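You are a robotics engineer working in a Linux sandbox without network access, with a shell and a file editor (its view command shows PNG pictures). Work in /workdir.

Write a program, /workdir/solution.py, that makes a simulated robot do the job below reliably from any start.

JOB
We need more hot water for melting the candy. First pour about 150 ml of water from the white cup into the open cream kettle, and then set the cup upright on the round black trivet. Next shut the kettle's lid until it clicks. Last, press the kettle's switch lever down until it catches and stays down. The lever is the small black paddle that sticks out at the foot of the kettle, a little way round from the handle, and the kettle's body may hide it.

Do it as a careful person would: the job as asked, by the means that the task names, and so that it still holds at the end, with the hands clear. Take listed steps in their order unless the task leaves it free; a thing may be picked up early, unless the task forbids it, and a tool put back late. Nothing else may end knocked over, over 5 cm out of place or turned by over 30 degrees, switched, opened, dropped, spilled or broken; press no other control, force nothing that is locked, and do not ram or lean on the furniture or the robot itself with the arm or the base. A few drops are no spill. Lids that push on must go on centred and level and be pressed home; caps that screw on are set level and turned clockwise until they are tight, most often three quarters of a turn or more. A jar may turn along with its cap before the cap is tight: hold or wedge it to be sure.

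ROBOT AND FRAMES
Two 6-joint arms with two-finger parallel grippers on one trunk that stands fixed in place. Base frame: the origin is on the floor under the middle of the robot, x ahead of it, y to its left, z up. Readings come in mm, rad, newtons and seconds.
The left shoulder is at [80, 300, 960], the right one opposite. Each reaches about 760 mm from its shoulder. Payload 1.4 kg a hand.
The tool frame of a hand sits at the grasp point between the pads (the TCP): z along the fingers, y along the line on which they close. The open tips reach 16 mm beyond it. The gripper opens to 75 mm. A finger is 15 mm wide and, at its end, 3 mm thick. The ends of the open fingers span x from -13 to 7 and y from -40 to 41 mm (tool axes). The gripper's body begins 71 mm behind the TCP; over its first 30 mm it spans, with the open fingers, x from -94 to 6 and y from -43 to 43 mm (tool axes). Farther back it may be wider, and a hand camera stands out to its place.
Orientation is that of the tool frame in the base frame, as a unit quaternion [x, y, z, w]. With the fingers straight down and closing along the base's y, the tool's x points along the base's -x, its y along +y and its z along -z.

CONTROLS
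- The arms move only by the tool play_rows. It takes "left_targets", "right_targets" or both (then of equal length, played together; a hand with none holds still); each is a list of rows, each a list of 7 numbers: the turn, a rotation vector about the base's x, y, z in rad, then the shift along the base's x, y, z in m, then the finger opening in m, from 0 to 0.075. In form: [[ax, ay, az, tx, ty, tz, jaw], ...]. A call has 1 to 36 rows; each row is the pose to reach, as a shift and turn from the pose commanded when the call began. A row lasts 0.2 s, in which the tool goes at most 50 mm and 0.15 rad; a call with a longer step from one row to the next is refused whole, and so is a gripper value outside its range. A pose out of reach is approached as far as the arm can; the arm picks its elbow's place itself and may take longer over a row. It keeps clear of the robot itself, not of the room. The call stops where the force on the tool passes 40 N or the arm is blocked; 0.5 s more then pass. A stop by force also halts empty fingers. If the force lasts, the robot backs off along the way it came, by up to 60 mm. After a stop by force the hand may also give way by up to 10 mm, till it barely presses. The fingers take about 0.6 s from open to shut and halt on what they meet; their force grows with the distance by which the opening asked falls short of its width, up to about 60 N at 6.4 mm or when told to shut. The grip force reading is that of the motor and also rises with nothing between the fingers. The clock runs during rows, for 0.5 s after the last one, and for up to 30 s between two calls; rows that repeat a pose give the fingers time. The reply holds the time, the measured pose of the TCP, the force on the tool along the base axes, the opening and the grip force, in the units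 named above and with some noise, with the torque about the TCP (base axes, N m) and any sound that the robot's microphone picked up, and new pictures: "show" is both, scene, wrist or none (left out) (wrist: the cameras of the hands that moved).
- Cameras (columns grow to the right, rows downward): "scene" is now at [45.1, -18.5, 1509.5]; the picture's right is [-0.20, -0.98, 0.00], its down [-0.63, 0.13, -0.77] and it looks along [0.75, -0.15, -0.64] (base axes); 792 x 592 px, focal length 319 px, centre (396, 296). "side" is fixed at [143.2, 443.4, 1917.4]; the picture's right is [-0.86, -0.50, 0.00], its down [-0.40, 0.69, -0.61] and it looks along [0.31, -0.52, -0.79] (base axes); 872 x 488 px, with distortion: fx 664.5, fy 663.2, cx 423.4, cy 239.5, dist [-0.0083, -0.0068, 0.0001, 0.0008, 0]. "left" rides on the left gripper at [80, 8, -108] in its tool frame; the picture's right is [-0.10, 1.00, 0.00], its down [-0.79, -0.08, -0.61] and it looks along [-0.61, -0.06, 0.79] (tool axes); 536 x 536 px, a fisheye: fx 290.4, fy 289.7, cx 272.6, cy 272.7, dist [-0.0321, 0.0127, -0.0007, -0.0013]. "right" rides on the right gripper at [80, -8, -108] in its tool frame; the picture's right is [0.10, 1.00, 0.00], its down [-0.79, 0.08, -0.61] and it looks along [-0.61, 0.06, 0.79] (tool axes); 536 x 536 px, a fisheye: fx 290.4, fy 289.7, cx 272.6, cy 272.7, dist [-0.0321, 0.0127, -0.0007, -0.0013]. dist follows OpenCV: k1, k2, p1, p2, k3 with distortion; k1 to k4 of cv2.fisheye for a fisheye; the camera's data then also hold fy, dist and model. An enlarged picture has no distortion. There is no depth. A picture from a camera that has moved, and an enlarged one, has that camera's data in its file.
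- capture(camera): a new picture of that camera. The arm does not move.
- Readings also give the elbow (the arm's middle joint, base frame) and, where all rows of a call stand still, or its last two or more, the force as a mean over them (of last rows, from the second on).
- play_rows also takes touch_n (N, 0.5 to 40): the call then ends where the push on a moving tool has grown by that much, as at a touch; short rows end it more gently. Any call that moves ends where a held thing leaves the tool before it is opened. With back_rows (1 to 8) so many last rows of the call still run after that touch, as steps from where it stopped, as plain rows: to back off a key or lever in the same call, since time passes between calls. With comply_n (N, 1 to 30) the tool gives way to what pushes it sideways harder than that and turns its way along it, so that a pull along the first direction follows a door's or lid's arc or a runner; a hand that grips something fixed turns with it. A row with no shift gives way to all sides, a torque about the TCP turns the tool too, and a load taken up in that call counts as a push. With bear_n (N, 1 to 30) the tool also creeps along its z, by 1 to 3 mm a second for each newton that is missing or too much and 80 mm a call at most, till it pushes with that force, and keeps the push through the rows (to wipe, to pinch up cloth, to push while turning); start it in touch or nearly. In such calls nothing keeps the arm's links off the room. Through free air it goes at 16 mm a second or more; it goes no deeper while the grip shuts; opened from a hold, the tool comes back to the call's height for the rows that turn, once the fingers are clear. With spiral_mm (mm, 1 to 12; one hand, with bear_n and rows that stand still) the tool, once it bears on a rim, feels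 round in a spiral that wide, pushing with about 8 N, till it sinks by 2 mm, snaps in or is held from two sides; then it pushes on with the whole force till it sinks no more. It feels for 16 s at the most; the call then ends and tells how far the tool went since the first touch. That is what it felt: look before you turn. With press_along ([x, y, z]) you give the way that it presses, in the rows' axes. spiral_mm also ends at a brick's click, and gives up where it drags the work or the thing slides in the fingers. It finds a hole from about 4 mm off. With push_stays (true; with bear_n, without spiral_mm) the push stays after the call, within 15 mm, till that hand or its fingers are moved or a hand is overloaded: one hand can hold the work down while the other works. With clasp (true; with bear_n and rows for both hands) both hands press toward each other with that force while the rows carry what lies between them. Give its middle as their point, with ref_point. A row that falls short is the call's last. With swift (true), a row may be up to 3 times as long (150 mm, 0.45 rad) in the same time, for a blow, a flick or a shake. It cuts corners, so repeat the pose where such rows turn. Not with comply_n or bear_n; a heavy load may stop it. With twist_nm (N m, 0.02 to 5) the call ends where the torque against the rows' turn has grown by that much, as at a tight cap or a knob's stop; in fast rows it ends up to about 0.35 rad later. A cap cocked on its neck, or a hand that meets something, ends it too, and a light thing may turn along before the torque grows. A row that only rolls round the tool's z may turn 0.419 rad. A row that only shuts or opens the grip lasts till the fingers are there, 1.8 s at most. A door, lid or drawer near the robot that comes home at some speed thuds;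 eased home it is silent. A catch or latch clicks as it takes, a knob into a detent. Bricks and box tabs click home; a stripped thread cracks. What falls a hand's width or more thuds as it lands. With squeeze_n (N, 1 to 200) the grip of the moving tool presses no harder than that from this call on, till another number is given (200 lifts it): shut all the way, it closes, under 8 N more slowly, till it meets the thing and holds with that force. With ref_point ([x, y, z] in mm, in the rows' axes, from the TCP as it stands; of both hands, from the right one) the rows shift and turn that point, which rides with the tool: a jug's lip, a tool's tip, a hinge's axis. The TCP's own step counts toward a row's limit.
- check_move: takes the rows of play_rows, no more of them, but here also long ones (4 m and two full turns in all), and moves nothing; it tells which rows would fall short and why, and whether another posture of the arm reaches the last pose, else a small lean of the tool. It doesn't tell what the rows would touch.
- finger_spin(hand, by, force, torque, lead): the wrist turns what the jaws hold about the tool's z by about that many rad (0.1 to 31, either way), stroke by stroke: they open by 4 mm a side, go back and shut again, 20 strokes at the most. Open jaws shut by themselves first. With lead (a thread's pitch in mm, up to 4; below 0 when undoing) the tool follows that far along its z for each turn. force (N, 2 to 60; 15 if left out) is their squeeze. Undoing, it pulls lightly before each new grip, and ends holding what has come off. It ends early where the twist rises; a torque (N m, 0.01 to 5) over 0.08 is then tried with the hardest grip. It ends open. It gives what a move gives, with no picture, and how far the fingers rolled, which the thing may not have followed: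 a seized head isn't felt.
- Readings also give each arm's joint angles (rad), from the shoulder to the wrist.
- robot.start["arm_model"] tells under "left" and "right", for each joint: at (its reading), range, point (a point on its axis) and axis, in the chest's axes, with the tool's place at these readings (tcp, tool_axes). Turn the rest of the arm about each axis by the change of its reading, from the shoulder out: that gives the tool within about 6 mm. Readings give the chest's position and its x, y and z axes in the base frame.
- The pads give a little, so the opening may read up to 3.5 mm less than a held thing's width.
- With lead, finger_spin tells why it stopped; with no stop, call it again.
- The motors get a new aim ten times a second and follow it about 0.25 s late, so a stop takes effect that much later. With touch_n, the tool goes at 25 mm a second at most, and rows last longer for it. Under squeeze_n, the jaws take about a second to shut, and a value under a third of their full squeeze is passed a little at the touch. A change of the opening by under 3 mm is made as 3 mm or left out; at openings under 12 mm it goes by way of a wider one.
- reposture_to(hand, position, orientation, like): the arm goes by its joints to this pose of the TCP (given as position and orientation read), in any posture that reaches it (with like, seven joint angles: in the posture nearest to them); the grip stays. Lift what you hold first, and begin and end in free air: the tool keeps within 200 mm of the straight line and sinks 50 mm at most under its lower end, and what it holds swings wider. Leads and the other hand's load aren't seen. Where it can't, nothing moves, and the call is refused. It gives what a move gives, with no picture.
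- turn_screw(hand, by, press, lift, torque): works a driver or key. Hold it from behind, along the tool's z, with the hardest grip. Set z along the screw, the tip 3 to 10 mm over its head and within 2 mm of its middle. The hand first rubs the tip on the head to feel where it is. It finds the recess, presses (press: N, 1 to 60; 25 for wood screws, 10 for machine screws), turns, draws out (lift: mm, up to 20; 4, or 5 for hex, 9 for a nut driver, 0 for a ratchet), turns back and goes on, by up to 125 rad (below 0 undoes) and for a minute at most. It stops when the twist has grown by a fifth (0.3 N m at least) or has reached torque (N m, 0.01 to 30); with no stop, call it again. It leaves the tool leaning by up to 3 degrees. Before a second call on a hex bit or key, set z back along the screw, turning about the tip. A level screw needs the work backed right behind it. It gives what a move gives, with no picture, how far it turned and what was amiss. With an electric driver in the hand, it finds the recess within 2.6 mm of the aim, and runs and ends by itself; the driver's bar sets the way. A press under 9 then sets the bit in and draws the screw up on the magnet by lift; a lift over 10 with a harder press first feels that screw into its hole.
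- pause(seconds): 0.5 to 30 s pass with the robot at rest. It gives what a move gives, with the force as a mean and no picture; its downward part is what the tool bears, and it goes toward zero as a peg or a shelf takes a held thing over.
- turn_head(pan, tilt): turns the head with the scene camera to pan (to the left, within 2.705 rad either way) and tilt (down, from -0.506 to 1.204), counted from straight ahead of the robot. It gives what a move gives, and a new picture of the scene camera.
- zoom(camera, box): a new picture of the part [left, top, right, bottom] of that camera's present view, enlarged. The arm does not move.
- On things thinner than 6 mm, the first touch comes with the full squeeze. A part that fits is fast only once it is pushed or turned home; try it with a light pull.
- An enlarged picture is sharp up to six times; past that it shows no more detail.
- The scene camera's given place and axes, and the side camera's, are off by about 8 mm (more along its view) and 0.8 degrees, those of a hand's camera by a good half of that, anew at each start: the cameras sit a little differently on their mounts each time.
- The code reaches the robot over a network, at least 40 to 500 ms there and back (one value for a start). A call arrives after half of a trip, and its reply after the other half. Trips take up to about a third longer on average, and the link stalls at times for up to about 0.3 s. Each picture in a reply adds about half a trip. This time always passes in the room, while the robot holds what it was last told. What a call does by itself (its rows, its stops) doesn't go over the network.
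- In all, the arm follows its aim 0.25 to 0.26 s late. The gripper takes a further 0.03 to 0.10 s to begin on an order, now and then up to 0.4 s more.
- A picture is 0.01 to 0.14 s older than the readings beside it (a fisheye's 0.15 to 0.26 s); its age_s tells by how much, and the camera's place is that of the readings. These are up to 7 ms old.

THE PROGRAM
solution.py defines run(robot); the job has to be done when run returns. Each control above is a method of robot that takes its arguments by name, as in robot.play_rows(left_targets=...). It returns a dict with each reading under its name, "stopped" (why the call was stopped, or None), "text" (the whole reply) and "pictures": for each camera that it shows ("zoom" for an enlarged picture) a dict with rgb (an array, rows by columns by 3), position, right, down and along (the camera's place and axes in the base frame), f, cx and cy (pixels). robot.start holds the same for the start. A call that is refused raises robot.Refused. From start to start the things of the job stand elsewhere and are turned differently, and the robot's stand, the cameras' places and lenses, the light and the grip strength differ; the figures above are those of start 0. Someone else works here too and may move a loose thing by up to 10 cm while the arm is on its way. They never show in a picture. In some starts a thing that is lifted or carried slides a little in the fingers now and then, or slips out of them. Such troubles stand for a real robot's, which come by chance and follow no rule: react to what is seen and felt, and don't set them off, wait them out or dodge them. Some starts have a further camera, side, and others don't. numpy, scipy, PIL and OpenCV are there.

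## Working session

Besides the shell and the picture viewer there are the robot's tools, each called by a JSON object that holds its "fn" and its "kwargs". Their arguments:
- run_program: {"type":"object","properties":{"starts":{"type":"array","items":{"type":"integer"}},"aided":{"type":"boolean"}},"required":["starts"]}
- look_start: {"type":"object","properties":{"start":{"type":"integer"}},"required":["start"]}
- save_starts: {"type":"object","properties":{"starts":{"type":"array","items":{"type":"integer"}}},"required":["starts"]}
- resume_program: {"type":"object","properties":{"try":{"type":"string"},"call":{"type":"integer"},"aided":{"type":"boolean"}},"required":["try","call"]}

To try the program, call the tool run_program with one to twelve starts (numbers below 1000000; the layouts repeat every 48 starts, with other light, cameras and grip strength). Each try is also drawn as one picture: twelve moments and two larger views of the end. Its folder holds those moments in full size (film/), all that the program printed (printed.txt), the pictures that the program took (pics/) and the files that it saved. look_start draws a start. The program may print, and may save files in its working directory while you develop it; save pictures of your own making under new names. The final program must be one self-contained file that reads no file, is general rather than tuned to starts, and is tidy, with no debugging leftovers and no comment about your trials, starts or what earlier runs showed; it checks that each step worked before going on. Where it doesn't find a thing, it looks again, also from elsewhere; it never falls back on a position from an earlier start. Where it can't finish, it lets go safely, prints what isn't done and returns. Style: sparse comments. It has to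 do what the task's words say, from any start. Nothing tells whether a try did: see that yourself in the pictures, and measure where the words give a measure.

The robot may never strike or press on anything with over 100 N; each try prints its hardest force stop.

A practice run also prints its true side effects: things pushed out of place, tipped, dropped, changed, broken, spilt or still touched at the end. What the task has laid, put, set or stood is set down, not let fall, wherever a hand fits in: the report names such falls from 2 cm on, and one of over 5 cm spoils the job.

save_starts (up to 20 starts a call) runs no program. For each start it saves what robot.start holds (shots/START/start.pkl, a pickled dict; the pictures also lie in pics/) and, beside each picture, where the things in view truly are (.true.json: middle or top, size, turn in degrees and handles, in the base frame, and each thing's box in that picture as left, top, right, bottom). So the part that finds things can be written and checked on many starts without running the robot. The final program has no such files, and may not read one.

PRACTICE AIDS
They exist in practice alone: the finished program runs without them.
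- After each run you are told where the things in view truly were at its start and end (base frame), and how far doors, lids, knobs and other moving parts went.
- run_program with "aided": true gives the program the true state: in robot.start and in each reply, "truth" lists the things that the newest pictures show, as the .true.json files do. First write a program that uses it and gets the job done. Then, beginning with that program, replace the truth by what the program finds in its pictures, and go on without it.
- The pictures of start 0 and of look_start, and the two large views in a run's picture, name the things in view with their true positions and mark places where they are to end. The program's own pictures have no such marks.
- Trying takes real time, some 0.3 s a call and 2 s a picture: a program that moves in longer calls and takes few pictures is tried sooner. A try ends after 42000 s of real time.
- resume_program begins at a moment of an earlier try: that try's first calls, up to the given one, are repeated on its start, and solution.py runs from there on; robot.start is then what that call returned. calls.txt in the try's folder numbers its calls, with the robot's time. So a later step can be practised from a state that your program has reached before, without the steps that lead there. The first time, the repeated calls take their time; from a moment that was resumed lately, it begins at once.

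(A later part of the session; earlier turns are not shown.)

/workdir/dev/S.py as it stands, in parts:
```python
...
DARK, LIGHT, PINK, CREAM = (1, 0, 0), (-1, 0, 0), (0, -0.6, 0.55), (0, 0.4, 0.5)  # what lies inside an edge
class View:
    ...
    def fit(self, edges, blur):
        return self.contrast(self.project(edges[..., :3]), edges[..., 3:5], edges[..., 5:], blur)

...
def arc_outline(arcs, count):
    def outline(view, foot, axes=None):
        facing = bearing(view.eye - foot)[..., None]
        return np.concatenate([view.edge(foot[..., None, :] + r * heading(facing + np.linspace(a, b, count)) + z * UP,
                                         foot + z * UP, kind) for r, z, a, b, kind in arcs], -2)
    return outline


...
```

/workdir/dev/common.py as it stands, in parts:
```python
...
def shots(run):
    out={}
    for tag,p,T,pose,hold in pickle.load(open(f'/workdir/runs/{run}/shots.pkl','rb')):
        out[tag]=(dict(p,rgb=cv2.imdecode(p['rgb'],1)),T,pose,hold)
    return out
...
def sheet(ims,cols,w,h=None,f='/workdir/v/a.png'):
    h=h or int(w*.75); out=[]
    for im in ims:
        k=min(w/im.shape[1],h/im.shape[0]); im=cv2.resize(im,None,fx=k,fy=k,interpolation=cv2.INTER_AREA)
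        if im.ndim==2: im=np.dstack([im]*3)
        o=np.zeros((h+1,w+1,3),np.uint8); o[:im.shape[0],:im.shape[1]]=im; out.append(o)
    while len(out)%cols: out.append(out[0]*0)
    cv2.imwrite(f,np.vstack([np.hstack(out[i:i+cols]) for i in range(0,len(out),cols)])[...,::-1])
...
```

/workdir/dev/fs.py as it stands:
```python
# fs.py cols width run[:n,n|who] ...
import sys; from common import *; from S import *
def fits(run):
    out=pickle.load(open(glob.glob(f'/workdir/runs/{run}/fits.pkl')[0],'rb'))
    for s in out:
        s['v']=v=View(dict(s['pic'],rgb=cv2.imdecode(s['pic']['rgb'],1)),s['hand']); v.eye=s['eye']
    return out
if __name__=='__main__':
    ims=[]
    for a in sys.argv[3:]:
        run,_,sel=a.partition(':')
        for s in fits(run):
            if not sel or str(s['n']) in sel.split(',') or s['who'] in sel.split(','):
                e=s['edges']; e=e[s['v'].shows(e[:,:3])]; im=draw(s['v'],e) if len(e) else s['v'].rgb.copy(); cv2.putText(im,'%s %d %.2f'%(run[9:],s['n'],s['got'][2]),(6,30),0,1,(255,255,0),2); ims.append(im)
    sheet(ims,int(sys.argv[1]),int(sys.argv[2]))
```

```bash
cd /workdir/dev; python3 fs.py 6 320 019_start2; cut -c1-125 ../runs/019_start2/log.txt | grep -v wrist_view | sed 's/\. / /g; s/\.\]/]/g; s/  */ /g'
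```

```text
 1 follow left travel [ 252 481 1073] err [-1 1 0] F [0 0 0] [3 1 2] o 75.0
 2 follow right travel [ 253 -480 1073] err [-0 1 -0] F [0 0 0] [ 1 -0 1] o 75.0
 4 align find_kettle 0.48 [566 148 908] d [ 2 0 -2] tilt 0.0>0.0 yaw 109 open [75.0, 75.0]
 6 align find_trivet 0.43 [ 519 -228 910] d [-1 -0 0] tilt 0.0>0.0 yaw -0 open [75.0, 75.0]
 8 align find_cup 0.63 [ 531 -56 1010] d [-1 0 5] tilt 0.0>0.0 yaw 0 open [75.0, 75.0]
 8 pour plan right 35.0 73 [-176 -74 -10 15 -33 -52 9 -25 -1 -24 94 72 51 31]
 8 pour plan right 30.0 55 [-168 -62 -6 22 -30 -51 11 -21 19 -15 97 75 46 35]
 9 follow right travel [ 551 -90 1093] err [ 1 -0 4] F [0 0 0] [-1 -1 -0] o 50.0
 10 follow right pick_cup [ 549 -90 1055] err [-1 -0 -7] F [0 0 0] [3 1 0] o 50.0
 11 align pick_cup 0.53 [ 531 -54 1008] d [-0 2 -2] tilt 0.0>2.0 yaw -65 open [75.0, 50.0]
 12 follow right pick_cup [ 549 -86 1043] err [ 0 0 -1] F [0 0 0] [-1 -1 -2] o 50.0
 13 align pick_cup 0.54 [ 531 -53 1008] d [0 1 0] tilt 2.0>2.3 yaw -65 open [75.0, 50.0]
 14 follow right pick_cup [ 550 -87 1008] err [0 0 5] F [0 0 0] [1 1 2] o 50.0
 16 follow right pick_cup [ 549 -86 1033] err [-0 -0 -6] F [ 0 0 -5] [ 2 1 -6] o 6.0
 17 align see_held_cup 0.53 [ 536 -48 1031] d [ 6 4 -5] tilt 2.4>4.9 yaw -69 open [75.0, 6.0]
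 17 water None
 17 pour plan right 30.0 47 [-164 -57 1 28 -49 -59 14 -14 11 -17 98 67 48 29]
 18 follow right travel [ 578 46 1254] err [-4 -2 9] F [ 0 0 -5] [ -8 -7 -12] o 6.0
 19 align see_held_cup 0.69 [ 562 80 1248] d [ 2 -2 -4] tilt 33.6>32.8 yaw -60 open [75.0, 6.0]
 19 water 200.88897361195168
 20 align find_kettle 0.48 [565 148 909] d [ 1 1 -1] tilt 0.0>0.0 yaw 109 open [75.0, 6.0]
 21 follow right pour [ 598 107 1215] err [ 2 0 -4] F [ 0 0 -3] [ 0 0 -1] o 6.0
 22 follow right pour [ 580 53 1244] err [ 1 3 -6] F [ 0 0 -3] [ 3 2 -3] o 6.0
 23 follow right travel [ 577 46 1261] err [-2 -4 10] F [ 0 0 -3] [-2 -2 -5] o 6.0
 24 align see_held_cup 0.67 [ 561 80 1253] d [-0 -0 1] tilt 33.9>34.2 yaw -62 open [75.0, 6.0]
 24 water 45.23844075568385
 25 align find_trivet 0.61 [ 520 -227 910] d [1 2 0] tilt 0.0>0.0 yaw -0 open [75.0, 6.0]
 26 align see_held_cup 0.50 [ 560 83 1256] d [-2 3 3] tilt 34.2>35.0 yaw -63 open [75.0, 6.0]
 26 water None
 27 follow right travel [ 519 -267 1069] err [-0 1 -3] F [ 0 0 -3] [ 4 1 -1] o 6.0
 28 align find_trivet 0.42 [ 519 -228 910] d [-1 -2 -0] tilt 0.0>0.0 yaw 0 open [75.0, 6.0]
 29 align see_held_cup 0.68 [ 519 -227 1072] d [-1 -1 2] tilt 0.6>2.6 yaw -81 open [75.0, 6.0]
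 29 water None
 30 follow right set_cup_down [ 520 -270 1046] err [ 1 -1 2] F [ 0 0 -3] [ 4 -0 -1] o 6.0
 31 align see_held_cup 0.65 [ 521 -232 1047] d [ 0 -2 -0] tilt 0.5>0.4 yaw -85 open [75.0, 6.0]
 31 water None
 32 follow right set_cup_down [ 521 -265 1028] err [2 1 9] F [ 0 0 -3] [ 2 -1 1] o 6.0
 33 follow right set_cup_down [ 521 -267 1026] err [ 2 -1 8] F [0 0 0] [1 1 7] o 6.0
 36 follow right set_cup_down [ 516 -266 1067] err [-1 -1 -5] F [0 0 0] [-1 -0 -4] o 39.8
 37 follow right travel [ 252 -478 1073] err [-2 2 0] F [0 0 0] [ 0 1 -0] o 39.8
 38 align find_cup 0.66 [ 524 -228 1028] d [5 1 5] tilt 0.0>0.0 yaw -0 open [75.0, 39.8]
 39 align find_kettle 0.46 [565 148 909] d [ 1 0 -1] tilt 0.0>0.0 yaw 109 open [75.0, 39.8]
 40 follow left travel [ 502 236 1189] err [-0 -1 -0] F [0 0 0] [-4 0 -1] o 0.0
 41 follow left shut_lid [ 531 150 1175] err [ 0 -1 1] F [0 0 0] [0 1 2] o 0.0
 42 follow left travel [ 254 480 1074] err [ 0 -0 1] F [0 0 0] [ 2 -0 3] o 0.0
 43 align find_kettle 0.52 [566 149 908] d [ 1 1 -2] tilt 0.0>0.0 yaw 108 open [0.0, 39.8]
 44 follow left travel [ 520 154 1199] err [ 0 -2 -1] F [0 0 0] [-2 1 -0] o 59.6
 45 align kettle_from 0.63 [559 162 899] d [ -5 14 -11] tilt 0.0>4.3 yaw 109 open [59.6, 39.8]
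 46 follow left shut_lid [ 577 138 1160] err [-0 0 3] F [0 0 0] [-2 0 -0] o 59.6
 47 align kettle_from 0.67 [561 163 902] d [1 1 3] tilt 4.3>3.7 yaw 110 open [59.6, 39.8]
 48 follow left shut_lid [ 581 141 1140] err [ 4 -0 6] F [0 0 0] [ 4 -1 5] o 59.6
 49 follow left shut_lid [ 581 143 1138] err [4 2 4] F [0 0 2] [ 3 -1 4] o 59.6
 51 follow left press [ 580 140 1138] err [-0 -0 -2] F [0 0 8] [ 0 -0 7] o 21.2
 52 follow left press [ 579 140 1134] err [-1 0 -5] F [-1 0 12] [-2 -1 11] o 21.2
 53 !! None heard: click
 53 follow left press [ 580 139 1132] err [-1 -0 -7] F [-1 0 14] [ 0 -1 14] o 21.2
 54 follow left press [ 581 139 1138] err [ 1 -0 -2] F [0 0 1] [-6 0 -6] o 21.2
 56 follow left shut_lid [ 529 160 1184] err [ 2 -1 -7] F [0 0 0] [ 5 -1 4] o 60.2
 57 follow left travel [ 252 480 1074] err [-1 -1 0] F [0 0 0] [2 2 2] o 60.2
 58 align find_kettle 0.50 [566 149 907] d [ 1 1 -3] tilt 0.0>0.0 yaw 108 open [60.2, 39.8]
 59 follow left travel [ 641 307 1054] err [ 2 -1 6] F [0 0 0] [-1 1 2] o 75.0
 60 align kettle_from 0.54 [561 146 905] d [-3 -2 -5] tilt 0.0>0.7 yaw 108 open [75.0, 39.8]
 61 follow left switch_on [ 660 254 1001] err [-2 -1 -5] F [0 0 0] [1 2 3] o 75.0
 62 align kettle_from 0.52 [562 148 902] d [ 1 2 -3] tilt 0.7>2.0 yaw 111 open [75.0, 39.8]
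 63 follow left switch_on [664 250 981] err [2 0 2] F [0 0 0] [4 2 3] o 75.0
 64 follow left press [665 250 980] err [ 0 -0 -2] F [0 0 3] [-1 -1 4] o 74.8
 65 !! None heard: click
 65 follow left press [664 252 969] err [ -1 2 -12] F [0 0 6] [6 2 6] o 74.8
 66 follow left press [664 251 972] err [ -1 0 -10] F [0 0 1] [ 1 -1 -1] o 75.0
 67 follow left switch_on [ 663 251 1001] err [ 1 1 -5] F [0 0 0] [ 4 -0 -1] o 75.0
 69 follow left switch_on [ 633 310 1039] err [ 1 -0 -5] F [0 0 0] [-4 -2 -4] o 75.0
 70 follow left travel [ 254 479 1075] err [ 0 -1 2] F [0 0 0] [2 1 3] o 75.0
```

View /workdir/v/a.png

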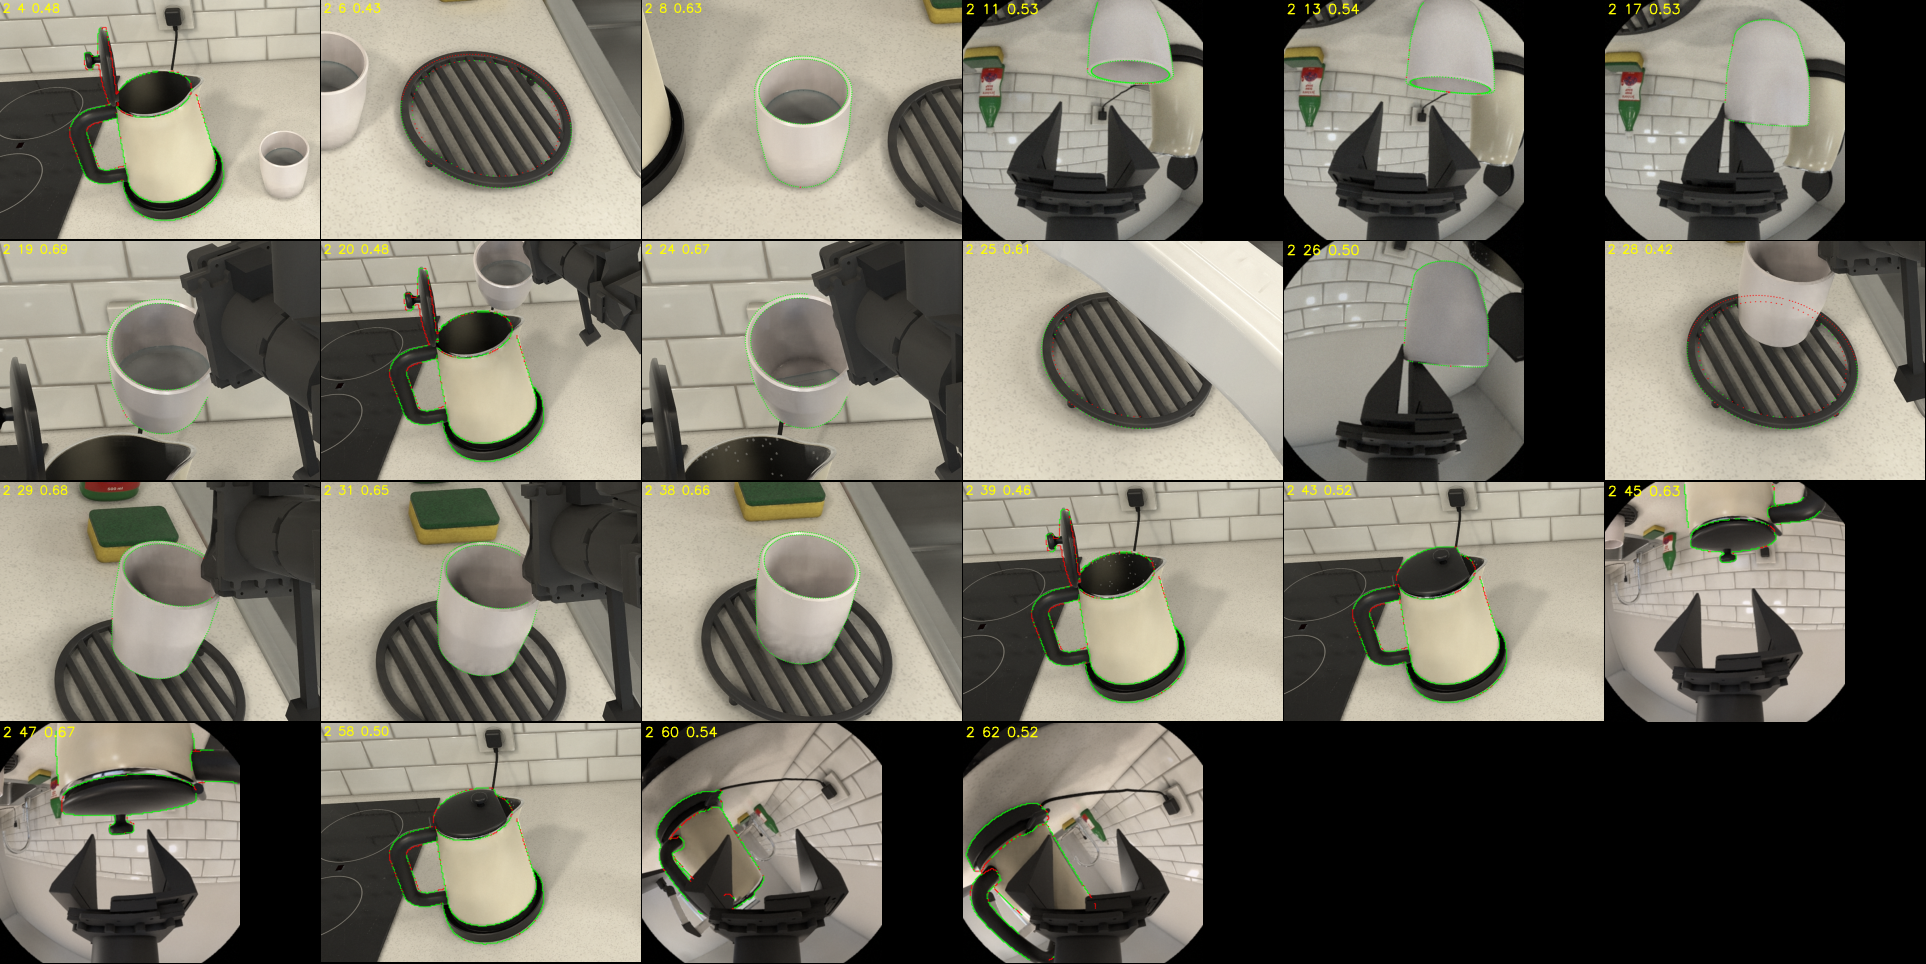

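```bash
cd /workdir/dev; python3 - <<'E'
from fs import *
ims=[pic('../runs/019_start2/pics/068_left.png')['rgb']]+[shots(r)['leverdone'][0]['rgb'] for r in RUNS]+[shots(r)['lever35'][0]['rgb'] for r in RUNS[2:6]]
ims=[i[110:310,40:240] for i in ims]
print([np.sort((i[...,2].astype(int)-i[...,0]).ravel())[[-12,-60]] for i in ims])
sheet(ims,6,250,250)
for s in fits('019_start2'):
    if s['who']=='find_trivet' and s['n']==6:
        v=s['v']; foot=s['got'][0]; rr=np.arange(72,97,1.)
        for a in range(0,360,45):
            f=np.array([v.fit(arc_outline([(r,12,a-22,a+22,DARK)],30)(v,foot),2.).mean() for r in rr]); print(a,rr[f.argmax()],'%.2f'%f.max(),rr[f.argmin()],'%.2f'%f.min())
E
```

```text
Traceback (most recent call last):
  File "<stdin>", line 2, in <module>
  File "/workdir/dev/common.py", line 15, in pic
    c=json.load(open(f.replace('.png','.json')))
                ~~~~^^^^^^^^^^^^^^^^^^^^^^^^^^^
FileNotFoundError: [Errno 2] No such file or directory: '../runs/019_start2/pics/068_left.json'
```

View /workdir/v/a.png

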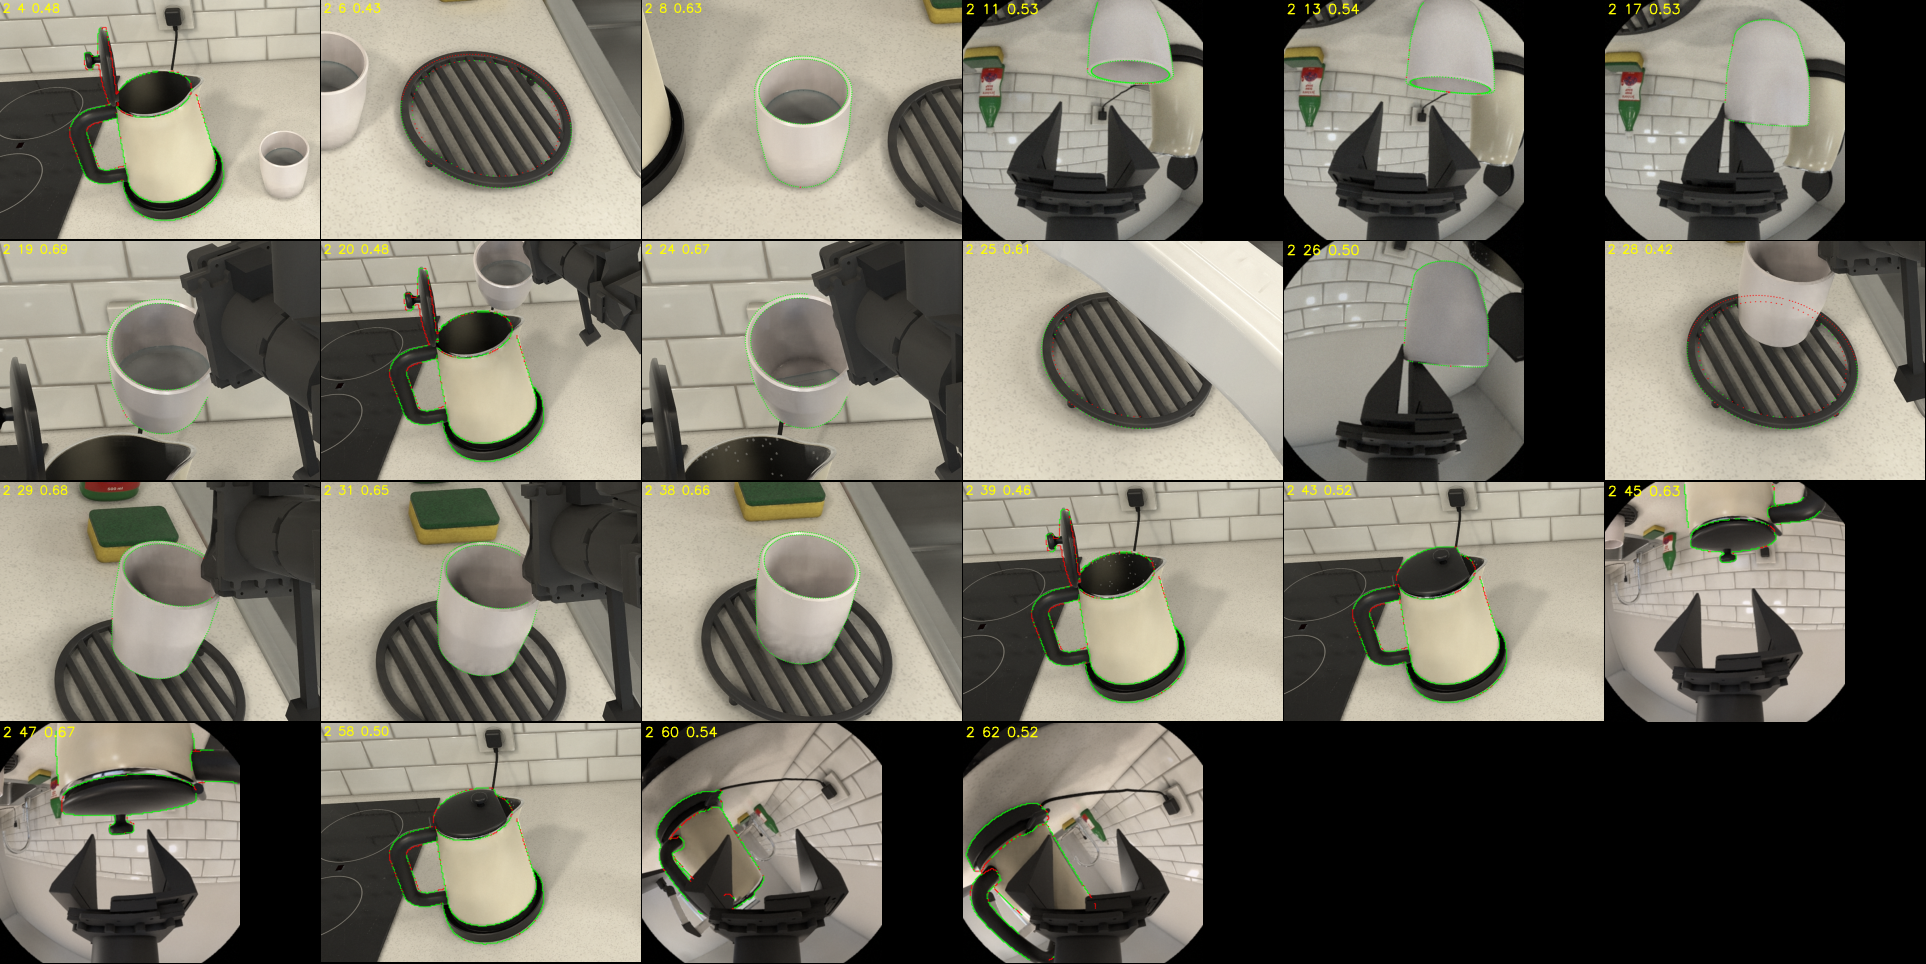

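```bash
cd /workdir; wc -l src/*; cat src/a_geo.py src/b_arm.py src/c_world.py
```

```text
  132 src/a_geo.py
   81 src/b_arm.py
  115 src/c_world.py
  224 src/d_plan.py
  185 src/e_see.py
   59 src/f_rig.py
  342 src/g_job.py
   30 src/x1.py
   30 src/x2.py
   68 src/x3.py
   68 src/x4.py
   27 src/x_rig.py
   44 src/z_debug.py
 1405 total
"""Pour 150 ml from the cup into the kettle, stand the cup on the trivet, shut the lid, switch on.

Lengths are in mm, joint angles in rad and all other angles in degrees.
"""
import copy

import cv2
import numpy as np
from scipy import ndimage
from scipy.optimize import least_squares
from scipy.spatial.transform import Rotation

AHEAD, LEFT, UP = np.eye(3)


class Trouble(Exception):
    """A step cannot be finished."""


# ---------------------------------------------------------------- geometry

def norm(v):
    return np.linalg.norm(v, axis=-1)


def unit(v):
    return np.asarray(v, float) / norm(v)[..., None]


def wrap(angle):
    return (angle + 180) % 360 - 180


def turn(axis, angle):
    vec = np.radians(angle)[..., None] * unit(axis)
    return Rotation.from_rotvec(vec.reshape(-1, 3)).as_matrix().reshape(vec.shape + (3,))


def heading(angle):
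    a = np.radians(angle)
    return np.stack([np.cos(a), np.sin(a), 0 * a], -1)


def bearing(v):
    return np.degrees(np.arctan2(v[..., 1], v[..., 0]))


def tilt_of(axes):
    return np.degrees(np.arccos(np.clip(axes[..., 2, 2], -1, 1)))


def placed(origin, axes, points):
    return origin[..., None, :] + points @ np.swapaxes(axes, -1, -2)


def tool_axes(head, dip, roll=0.0):
    """Fingers along a heading and dipped; at roll 0 the camera is beneath them."""
    return turn(UP, head) @ turn(LEFT, 90 + dip) @ turn(UP, roll)


# ---------------------------------------------------------------- arms

SIDE = {"left": 1, "right": -1}
UPPER_ARM, FOREARM, WRIST = 264.0, 252.2, 73.8
ELBOW_OFFSET = -0.24013
TOOL = np.array([43.6, 0, 166.3])
LOW = np.array([-2.58, -1.536, 0.035, -1.536, 0.035, -2.059])
HIGH = np.array([3.02, 2.059, 3.054, 1.536, 3.107, 2.059])
STIFFNESS = np.array([80, 80, 80, 10, 10, 10]) * 1000.0  # N mm / rad
FRICTION = np.array([3, 7, 8, 8, 5, 5]) / 1000  # rad by which a joint trails


def shoulder(hand):
    return np.array([60.0, 300 * SIDE[hand], 960])


def joints_for(hand, position, axes):
    """Joint angles for tool poses, and how far upper arm and forearm must span for them."""
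    side = SIDE[hand]
    wrist = position - axes @ TOOL - shoulder(hand)
    pan = np.arctan2(wrist[..., 1], wrist[..., 0])
    cos, sin = np.cos(pan)[..., None], np.sin(pan)[..., None]
    out = axes[..., 0, :] * cos + axes[..., 1, :] * sin
    across = axes[..., 1, :] * cos - axes[..., 0, :] * sin
    up = axes[..., 2, :]
    dip = np.arctan2(-up[..., 2], out[..., 2])
    swing = np.arcsin(np.clip(across[..., 2], -1, 1))
    far = norm(wrist[..., :2]) - 20 - WRIST * np.cos(dip)
    high = wrist[..., 2] + WRIST * np.sin(dip)
    span = np.hypot(far, high)
    bend = np.arccos(np.clip((span**2 - UPPER_ARM**2 - FOREARM**2) / (2 * UPPER_ARM * FOREARM), -1, 1))
    lift = np.arctan2(far, high) - np.arctan2(FOREARM * np.sin(bend), UPPER_ARM + FOREARM * np.cos(bend))
    elbow = bend - ELBOW_OFFSET
    x_along = out[..., 0] * np.cos(dip) - up[..., 0] * np.sin(dip)
    x_below = -out[..., 0] * np.sin(dip) - up[..., 0] * np.cos(dip)
    roll = np.arctan2(across[..., 0] * np.cos(swing) - x_along * np.sin(swing), x_below)
    pitch = dip + np.pi / 2 - lift - elbow
    return np.stack([-side * pan, lift, elbow, pitch, np.pi / 2 + side * swing, -side * roll], -1), span


def links(hand, q):
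    """Places of the shoulder, the elbow and the two wrist joints."""
    out = heading(np.degrees(-SIDE[hand] * q[..., 0]))
    leans = np.cumsum(q[..., 1:4], -1) + [0, ELBOW_OFFSET, 0]
    chain = [shoulder(hand) + 20 * out]
    for k, length in enumerate((UPPER_ARM, FOREARM, WRIST)):
        lean = leans[..., k, None]
        chain.append(chain[-1] + length * (out * np.sin(lean) + UP * np.cos(lean)))
    return chain


def tool_pose(hand, q):
    side, a = SIDE[hand], np.degrees(q)
    axes = (turn(UP, -side * a[..., 0]) @ turn(LEFT, a[..., 1:4].sum(-1))
            @ turn(AHEAD, side * (90 - a[..., 4])) @ turn(UP, -side * a[..., 5]))
    return links(hand, q)[-1] + axes @ TOOL, axes


def jacobian(hand, q, point):
    """Shift of a point of the tool for each joint, in mm / rad."""
    position, axes = tool_pose(hand, q[..., None, :] + 1e-4 * np.eye(7)[:, 1:])
    at = position + axes @ point
    return (at[..., 1:, :] - at[..., :1, :]) / 1e-4


def joint_room(q):
    return np.minimum(q - LOW, HIGH - q).min(-1)


def densify(path, step=0.03):
    parts = [np.linspace(a, b, int(abs(b - a).max() / step) + 2)[1:] for a, b in zip(path, path[1:])]
    return np.vstack([path[0]] + parts)


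class Arm:
    """Moves one soft arm along joint paths, making up for its sag and friction."""

    def __init__(self, rig, hand):
        self.rig, self.hand = rig, hand
        self.aim = self.q
        self.jaw = self.opening
        self.bias = np.zeros(6)
        self.drag = np.zeros(6)
        self.force, self.force_at = np.zeros(3), np.zeros(3)

    @property
    def pose(self):
        state = self.rig.state
        return (np.array(state[self.hand + "_position"], float),
                Rotation.from_quat(state[self.hand + "_orientation"]).as_matrix())

    @property
    def q(self):
        return joints_for(self.hand, *self.pose)[0]

    @property
    def opening(self):
        return self.rig.state[self.hand + "_opening"]

    def give(self, q, force):
        return (jacobian(self.hand, q, self.force_at) @ force[..., None])[..., 0] / STIFFNESS

    def timed(self, path, speed, spin):
        path = densify(path)
        position, axes = tool_pose(self.hand, path)
        angles = Rotation.from_matrix(axes[1:] @ np.swapaxes(axes[:-1], 1, 2)).magnitude()
        times = np.max([norm(np.diff(position, axis=0)) / speed, np.degrees(angles) / spin,
                        abs(np.diff(path, axis=0)).max(1) / 0.5], axis=0)
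        times = np.r_[0, np.cumsum(times + 1e-9)]
        count = int(times[-1] / 0.2 + min(2.0, np.sqrt(times[-1] / 0.2))) + 1
        pace = np.minimum(3, np.minimum(np.arange(count) + 1, count - np.arange(count)))
        at = np.cumsum(pace) / pace.sum() * times[-1]
        return np.stack([np.interp(at, times, column) for column in path.T], 1)

    def follow(self, path, speed=150, spin=28, jaw=None, force=None, lead=0, rest=0, free=True):
        """Runs through joint angles. The force that the tool bears changes over `lead` rows first."""
        start = self.q
        rows = self.timed([start, *path], speed, spin)
        rows = np.vstack([np.tile(start, (lead, 1)), rows, np.tile(rows[-1], (rest, 1))])
        share = np.minimum(1, (np.arange(len(rows)) + 1) / (lead or len(rows) - rest))[:, None]
        forces = self.force + share * (0 if force is None else force - self.force)
        aims = rows - self.give(rows, forces) + self.bias
        for k, step in enumerate(np.diff(np.vstack([start, rows]), axis=0)):
            self.drag = np.clip(self.drag + step / FRICTION, -1, 1)
            aims[k] += FRICTION * self.drag
        self.force = forces[-1]
        done = self.play(aims, jaw)
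        if done and free:
            self.bias = self.aim - self.q + self.give(self.q, self.force) - FRICTION * self.drag
        return done

    def grip(self, jaw, rows=4):
        return self.play(np.tile(self.aim, (rows, 1)), jaw)

    def play(self, aims, jaw=None):
        self.jaw = self.jaw if jaw is None else jaw
        aims = np.clip(aims, np.maximum(LOW, [-9, -9, 0.1 - ELBOW_OFFSET, -9, -9, -9]) + 0.02, HIGH - 0.02)
        aims = np.vstack([self.aim, aims])
        position, axes = tool_pose(self.hand, aims)
        angles = Rotation.from_matrix(axes[1:] @ np.swapaxes(axes[:-1], 1, 2)).magnitude()
        splits = np.maximum(norm(np.diff(position, axis=0)) / 45, angles / 0.135).astype(int) + 2
        aims = np.vstack([np.linspace(a, b, n)[1:] for a, b, n in zip(aims, aims[1:], splits)])
        for part in np.array_split(aims, (len(aims) + 35) // 36):
            origin, frame = tool_pose(self.hand, self.aim)
            position, axes = tool_pose(self.hand, part)
            rows = np.c_[Rotation.from_matrix(axes @ frame.T).as_rotvec(), (position - origin) / 1000,
                         np.full(len(part), np.clip(self.jaw, 0, 75) / 1000)]
            reply = self.rig.call("play_rows", **{self.hand + "_targets": rows.tolist()})
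            if reply["stopped"] or "out of reach" in reply["text"]:
                self.aim = self.q
                return False
            self.aim = part[-1]
        return True


# ---------------------------------------------------------------- shapes

COUNTER = 910.0
CUP_HEIGHT, CUP_BORE, CUP_RADIUS = 95.0, 39.8, 43.7
KETTLE_TOP, TRIVET_TOP = 212.0, 18.0
HINGE, LID_OPEN, LID_AJAR = np.array([61.7, 0, 215]), 82.0, 3.0
KNOB = np.array([-74.5, 0, 12])  # its root, from the hinge
PADDLE = 116 * heading(-60.0) + 42 * UP
FINGER = np.array([[-33.5, 0, -23.4], [-10.6, 0, 11.7], [5.4, 0, 16.3], [5.4, 3, 16.3], [5.3, 7.5, -9.5],
                   [8.7, 16.7, -40.5], [8.7, 22.8, -56]])
CUP_OUTSIDE = np.array([(0, CUP_RADIUS), (-22, 43.3), (-45, 42.9), (-68, 39.6), (-91, 36.4), (-CUP_HEIGHT, 33.5)])
CUP_INSIDE = np.array([(0, CUP_BORE), (-45, 38.8), (-86.3, 32.7), (-86.4, 0)])


def revolve(profile, step):
    return np.vstack([heading(np.arange(0.0, 360, step)) * r + z * UP for z, r in profile])


CUP_SHELL = revolve(CUP_OUTSIDE, 30)


def cup_volume(level, tilt):
    """Millilitres that lie below a level, counted from the middle of the tilted cup's rim."""
    z = np.arange(CUP_INSIDE[-2, 0] + 0.1, 0, 0.2)
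    r = np.interp(-z, -CUP_INSIDE[:, 0], CUP_INSIDE[:, 1])
    lean = np.radians(max(tilt, 0.3))
    wet = np.clip((level - z * np.cos(lean)) / (r * np.sin(lean)), -1, 1)
    return (r**2 * (np.arccos(-wet) + wet * np.sqrt(1 - wet**2))).sum() * 0.2 / 1000


def spilling_tilt(volume):
    """The tilt at which the cup just keeps this much; water stands 2 mm proud of the lip."""
    tilts = np.arange(90.0, 0, -1)
    return np.interp(volume, [cup_volume(2 - CUP_BORE * np.sin(np.radians(t)), t) for t in tilts], tilts)


def cup_weight(volume):
    return -(2.75 + 0.0098 * volume) * UP


def hand_balls(hand, jaw):
    """The hand as balls (x, y, z, radius) in the tool frame; the first four are the fingers' ends."""
    finger = [(2, 2, 10, 5), (0, 4, -3, 8), (-3, 7, -18, 11), (-18, 9, -28, 11), (-6, 11, -36, 13),
              (-8, 14, -55, 16), (-35, 14, -55, 16)]
    balls = [(x, s * (y + jaw / 2), z, r) for x, y, z, r in finger for s in (1, -1)]
    balls += [(x, y, -84, 19) for x in (-12, -44, -76) for y in (-30, 0, 30)]
    balls += [(-44, 0, z, 31) for z in (-120, -145, -168)] + [(-80, 0, -116, 22)]
    balls += [(x, y * SIDE[hand], z, r) for x, y, z, r in ((86, 8, -117, 19), (55, 6, -122, 9), (25, 4, -126, 9))]
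    return np.array(balls, float)


def arm_balls(hand, q, jaw):
    balls = hand_balls(hand, jaw)
    _, elbow, cuff, wrist = links(hand, q)
    along = [elbow + (cuff - elbow) * t for t in np.linspace(0, 1, 6)] + [(cuff + wrist) / 2]
    return (np.concatenate([placed(*tool_pose(hand, q), balls[:, :3]), np.stack(along, -2)], -2),
            np.r_[balls[:, 3], np.full(7, 42)])


def hidden(eye, points, centres, radii):
    """Which points lie behind one of the balls as seen from the eye."""
    rays, balls = points - eye, centres - eye
    along = unit(rays) @ np.swapaxes(balls, -1, -2)
    inside = ((balls**2).sum(-1) - radii**2)[..., None, :] < along**2
    return (inside & (along > 0) & (along < norm(rays)[..., None] + radii)).any(-1)


def segment_gap(points, a, b):
    t = np.clip((points - a) @ (b - a) / ((b - a) @ (b - a)), 0, 1)
    return norm(points - a - t[..., None] * (b - a))


def corner_gap(a, b):
    return np.hypot(np.maximum(a, 0), np.maximum(b, 0)) + np.minimum(np.maximum(a, b), 0)


class Kettle:
    """Its frame stands on the counter, with x toward the handle."""

    def __init__(self, foot, axes, lid=LID_OPEN):
        self.foot, self.axes, self.lid = foot, axes, lid
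        self.mouth = self.at(KETTLE_TOP * UP)

    def at(self, points):
        return self.foot + np.asarray(points) @ self.axes.T

    def on_lid(self, points, angle):
        return self.at(HINGE + np.asarray(points) @ turn(LEFT, angle).T)

    def parts(self, points, lid=None):
        """Distances to body, spout, band, base, foot, mouth, handle, lid, stem, knob and lever."""
        p = (points - self.foot) @ self.axes
        x, y, z = np.moveaxis(p, -1, 0)
        u, v, w = np.moveaxis((p - HINGE) @ turn(LEFT, self.lid if lid is None else lid), -1, 0)
        out, across, _ = np.moveaxis(p @ turn(UP, bearing(PADDLE)), -1, 0)
        r, on_lid, on_knob = np.hypot(x, y), np.hypot(u + HINGE[0], v), np.hypot(u - KNOB[0], v)
        loop = corner_gap(x + 0.031 * z - 99.5, abs(z - 127.3) - 38.5) - 30.3
        dome = 12 - 7.8 * np.minimum(on_lid / 60, 1)**2
        return np.array([
            corner_gap(r - np.interp(z, [36, 124, KETTLE_TOP], [79.2, 70.3, 60.8]), abs(z - 124) - 87),
            segment_gap(p, np.array([-50, 0, 190]), np.array([-69, 0, 204])) - 9,
            corner_gap(abs(r - 60.8) - 1.5, abs(z - 207.5) - 3.5),
            corner_gap(r - 89.7, abs(z - 13) - 12),
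            corner_gap(r - 77.7, abs(z - 25) - 15),
            corner_gap(r - 58, abs(z - 211) - 0.6),
            np.maximum(corner_gap(abs(loop) - 2.1, abs(y) - 1.1) - 9, 50 - x),
            corner_gap(np.maximum(on_lid - 59.4, -103 - u), np.maximum(-4.2 - w, w - dome)),
            corner_gap(on_knob - 5.5, abs(w - 14) - 8),
            corner_gap(on_knob - 8.8, abs(w - 24.6) - 1.5) - 3,
            corner_gap(corner_gap(abs(out - 105) - 22, abs(across) - 11), abs(z - 38) - 3)])

    def gap(self, points, lid=None):
        return self.parts(points, lid)[:-1].min(0)
```

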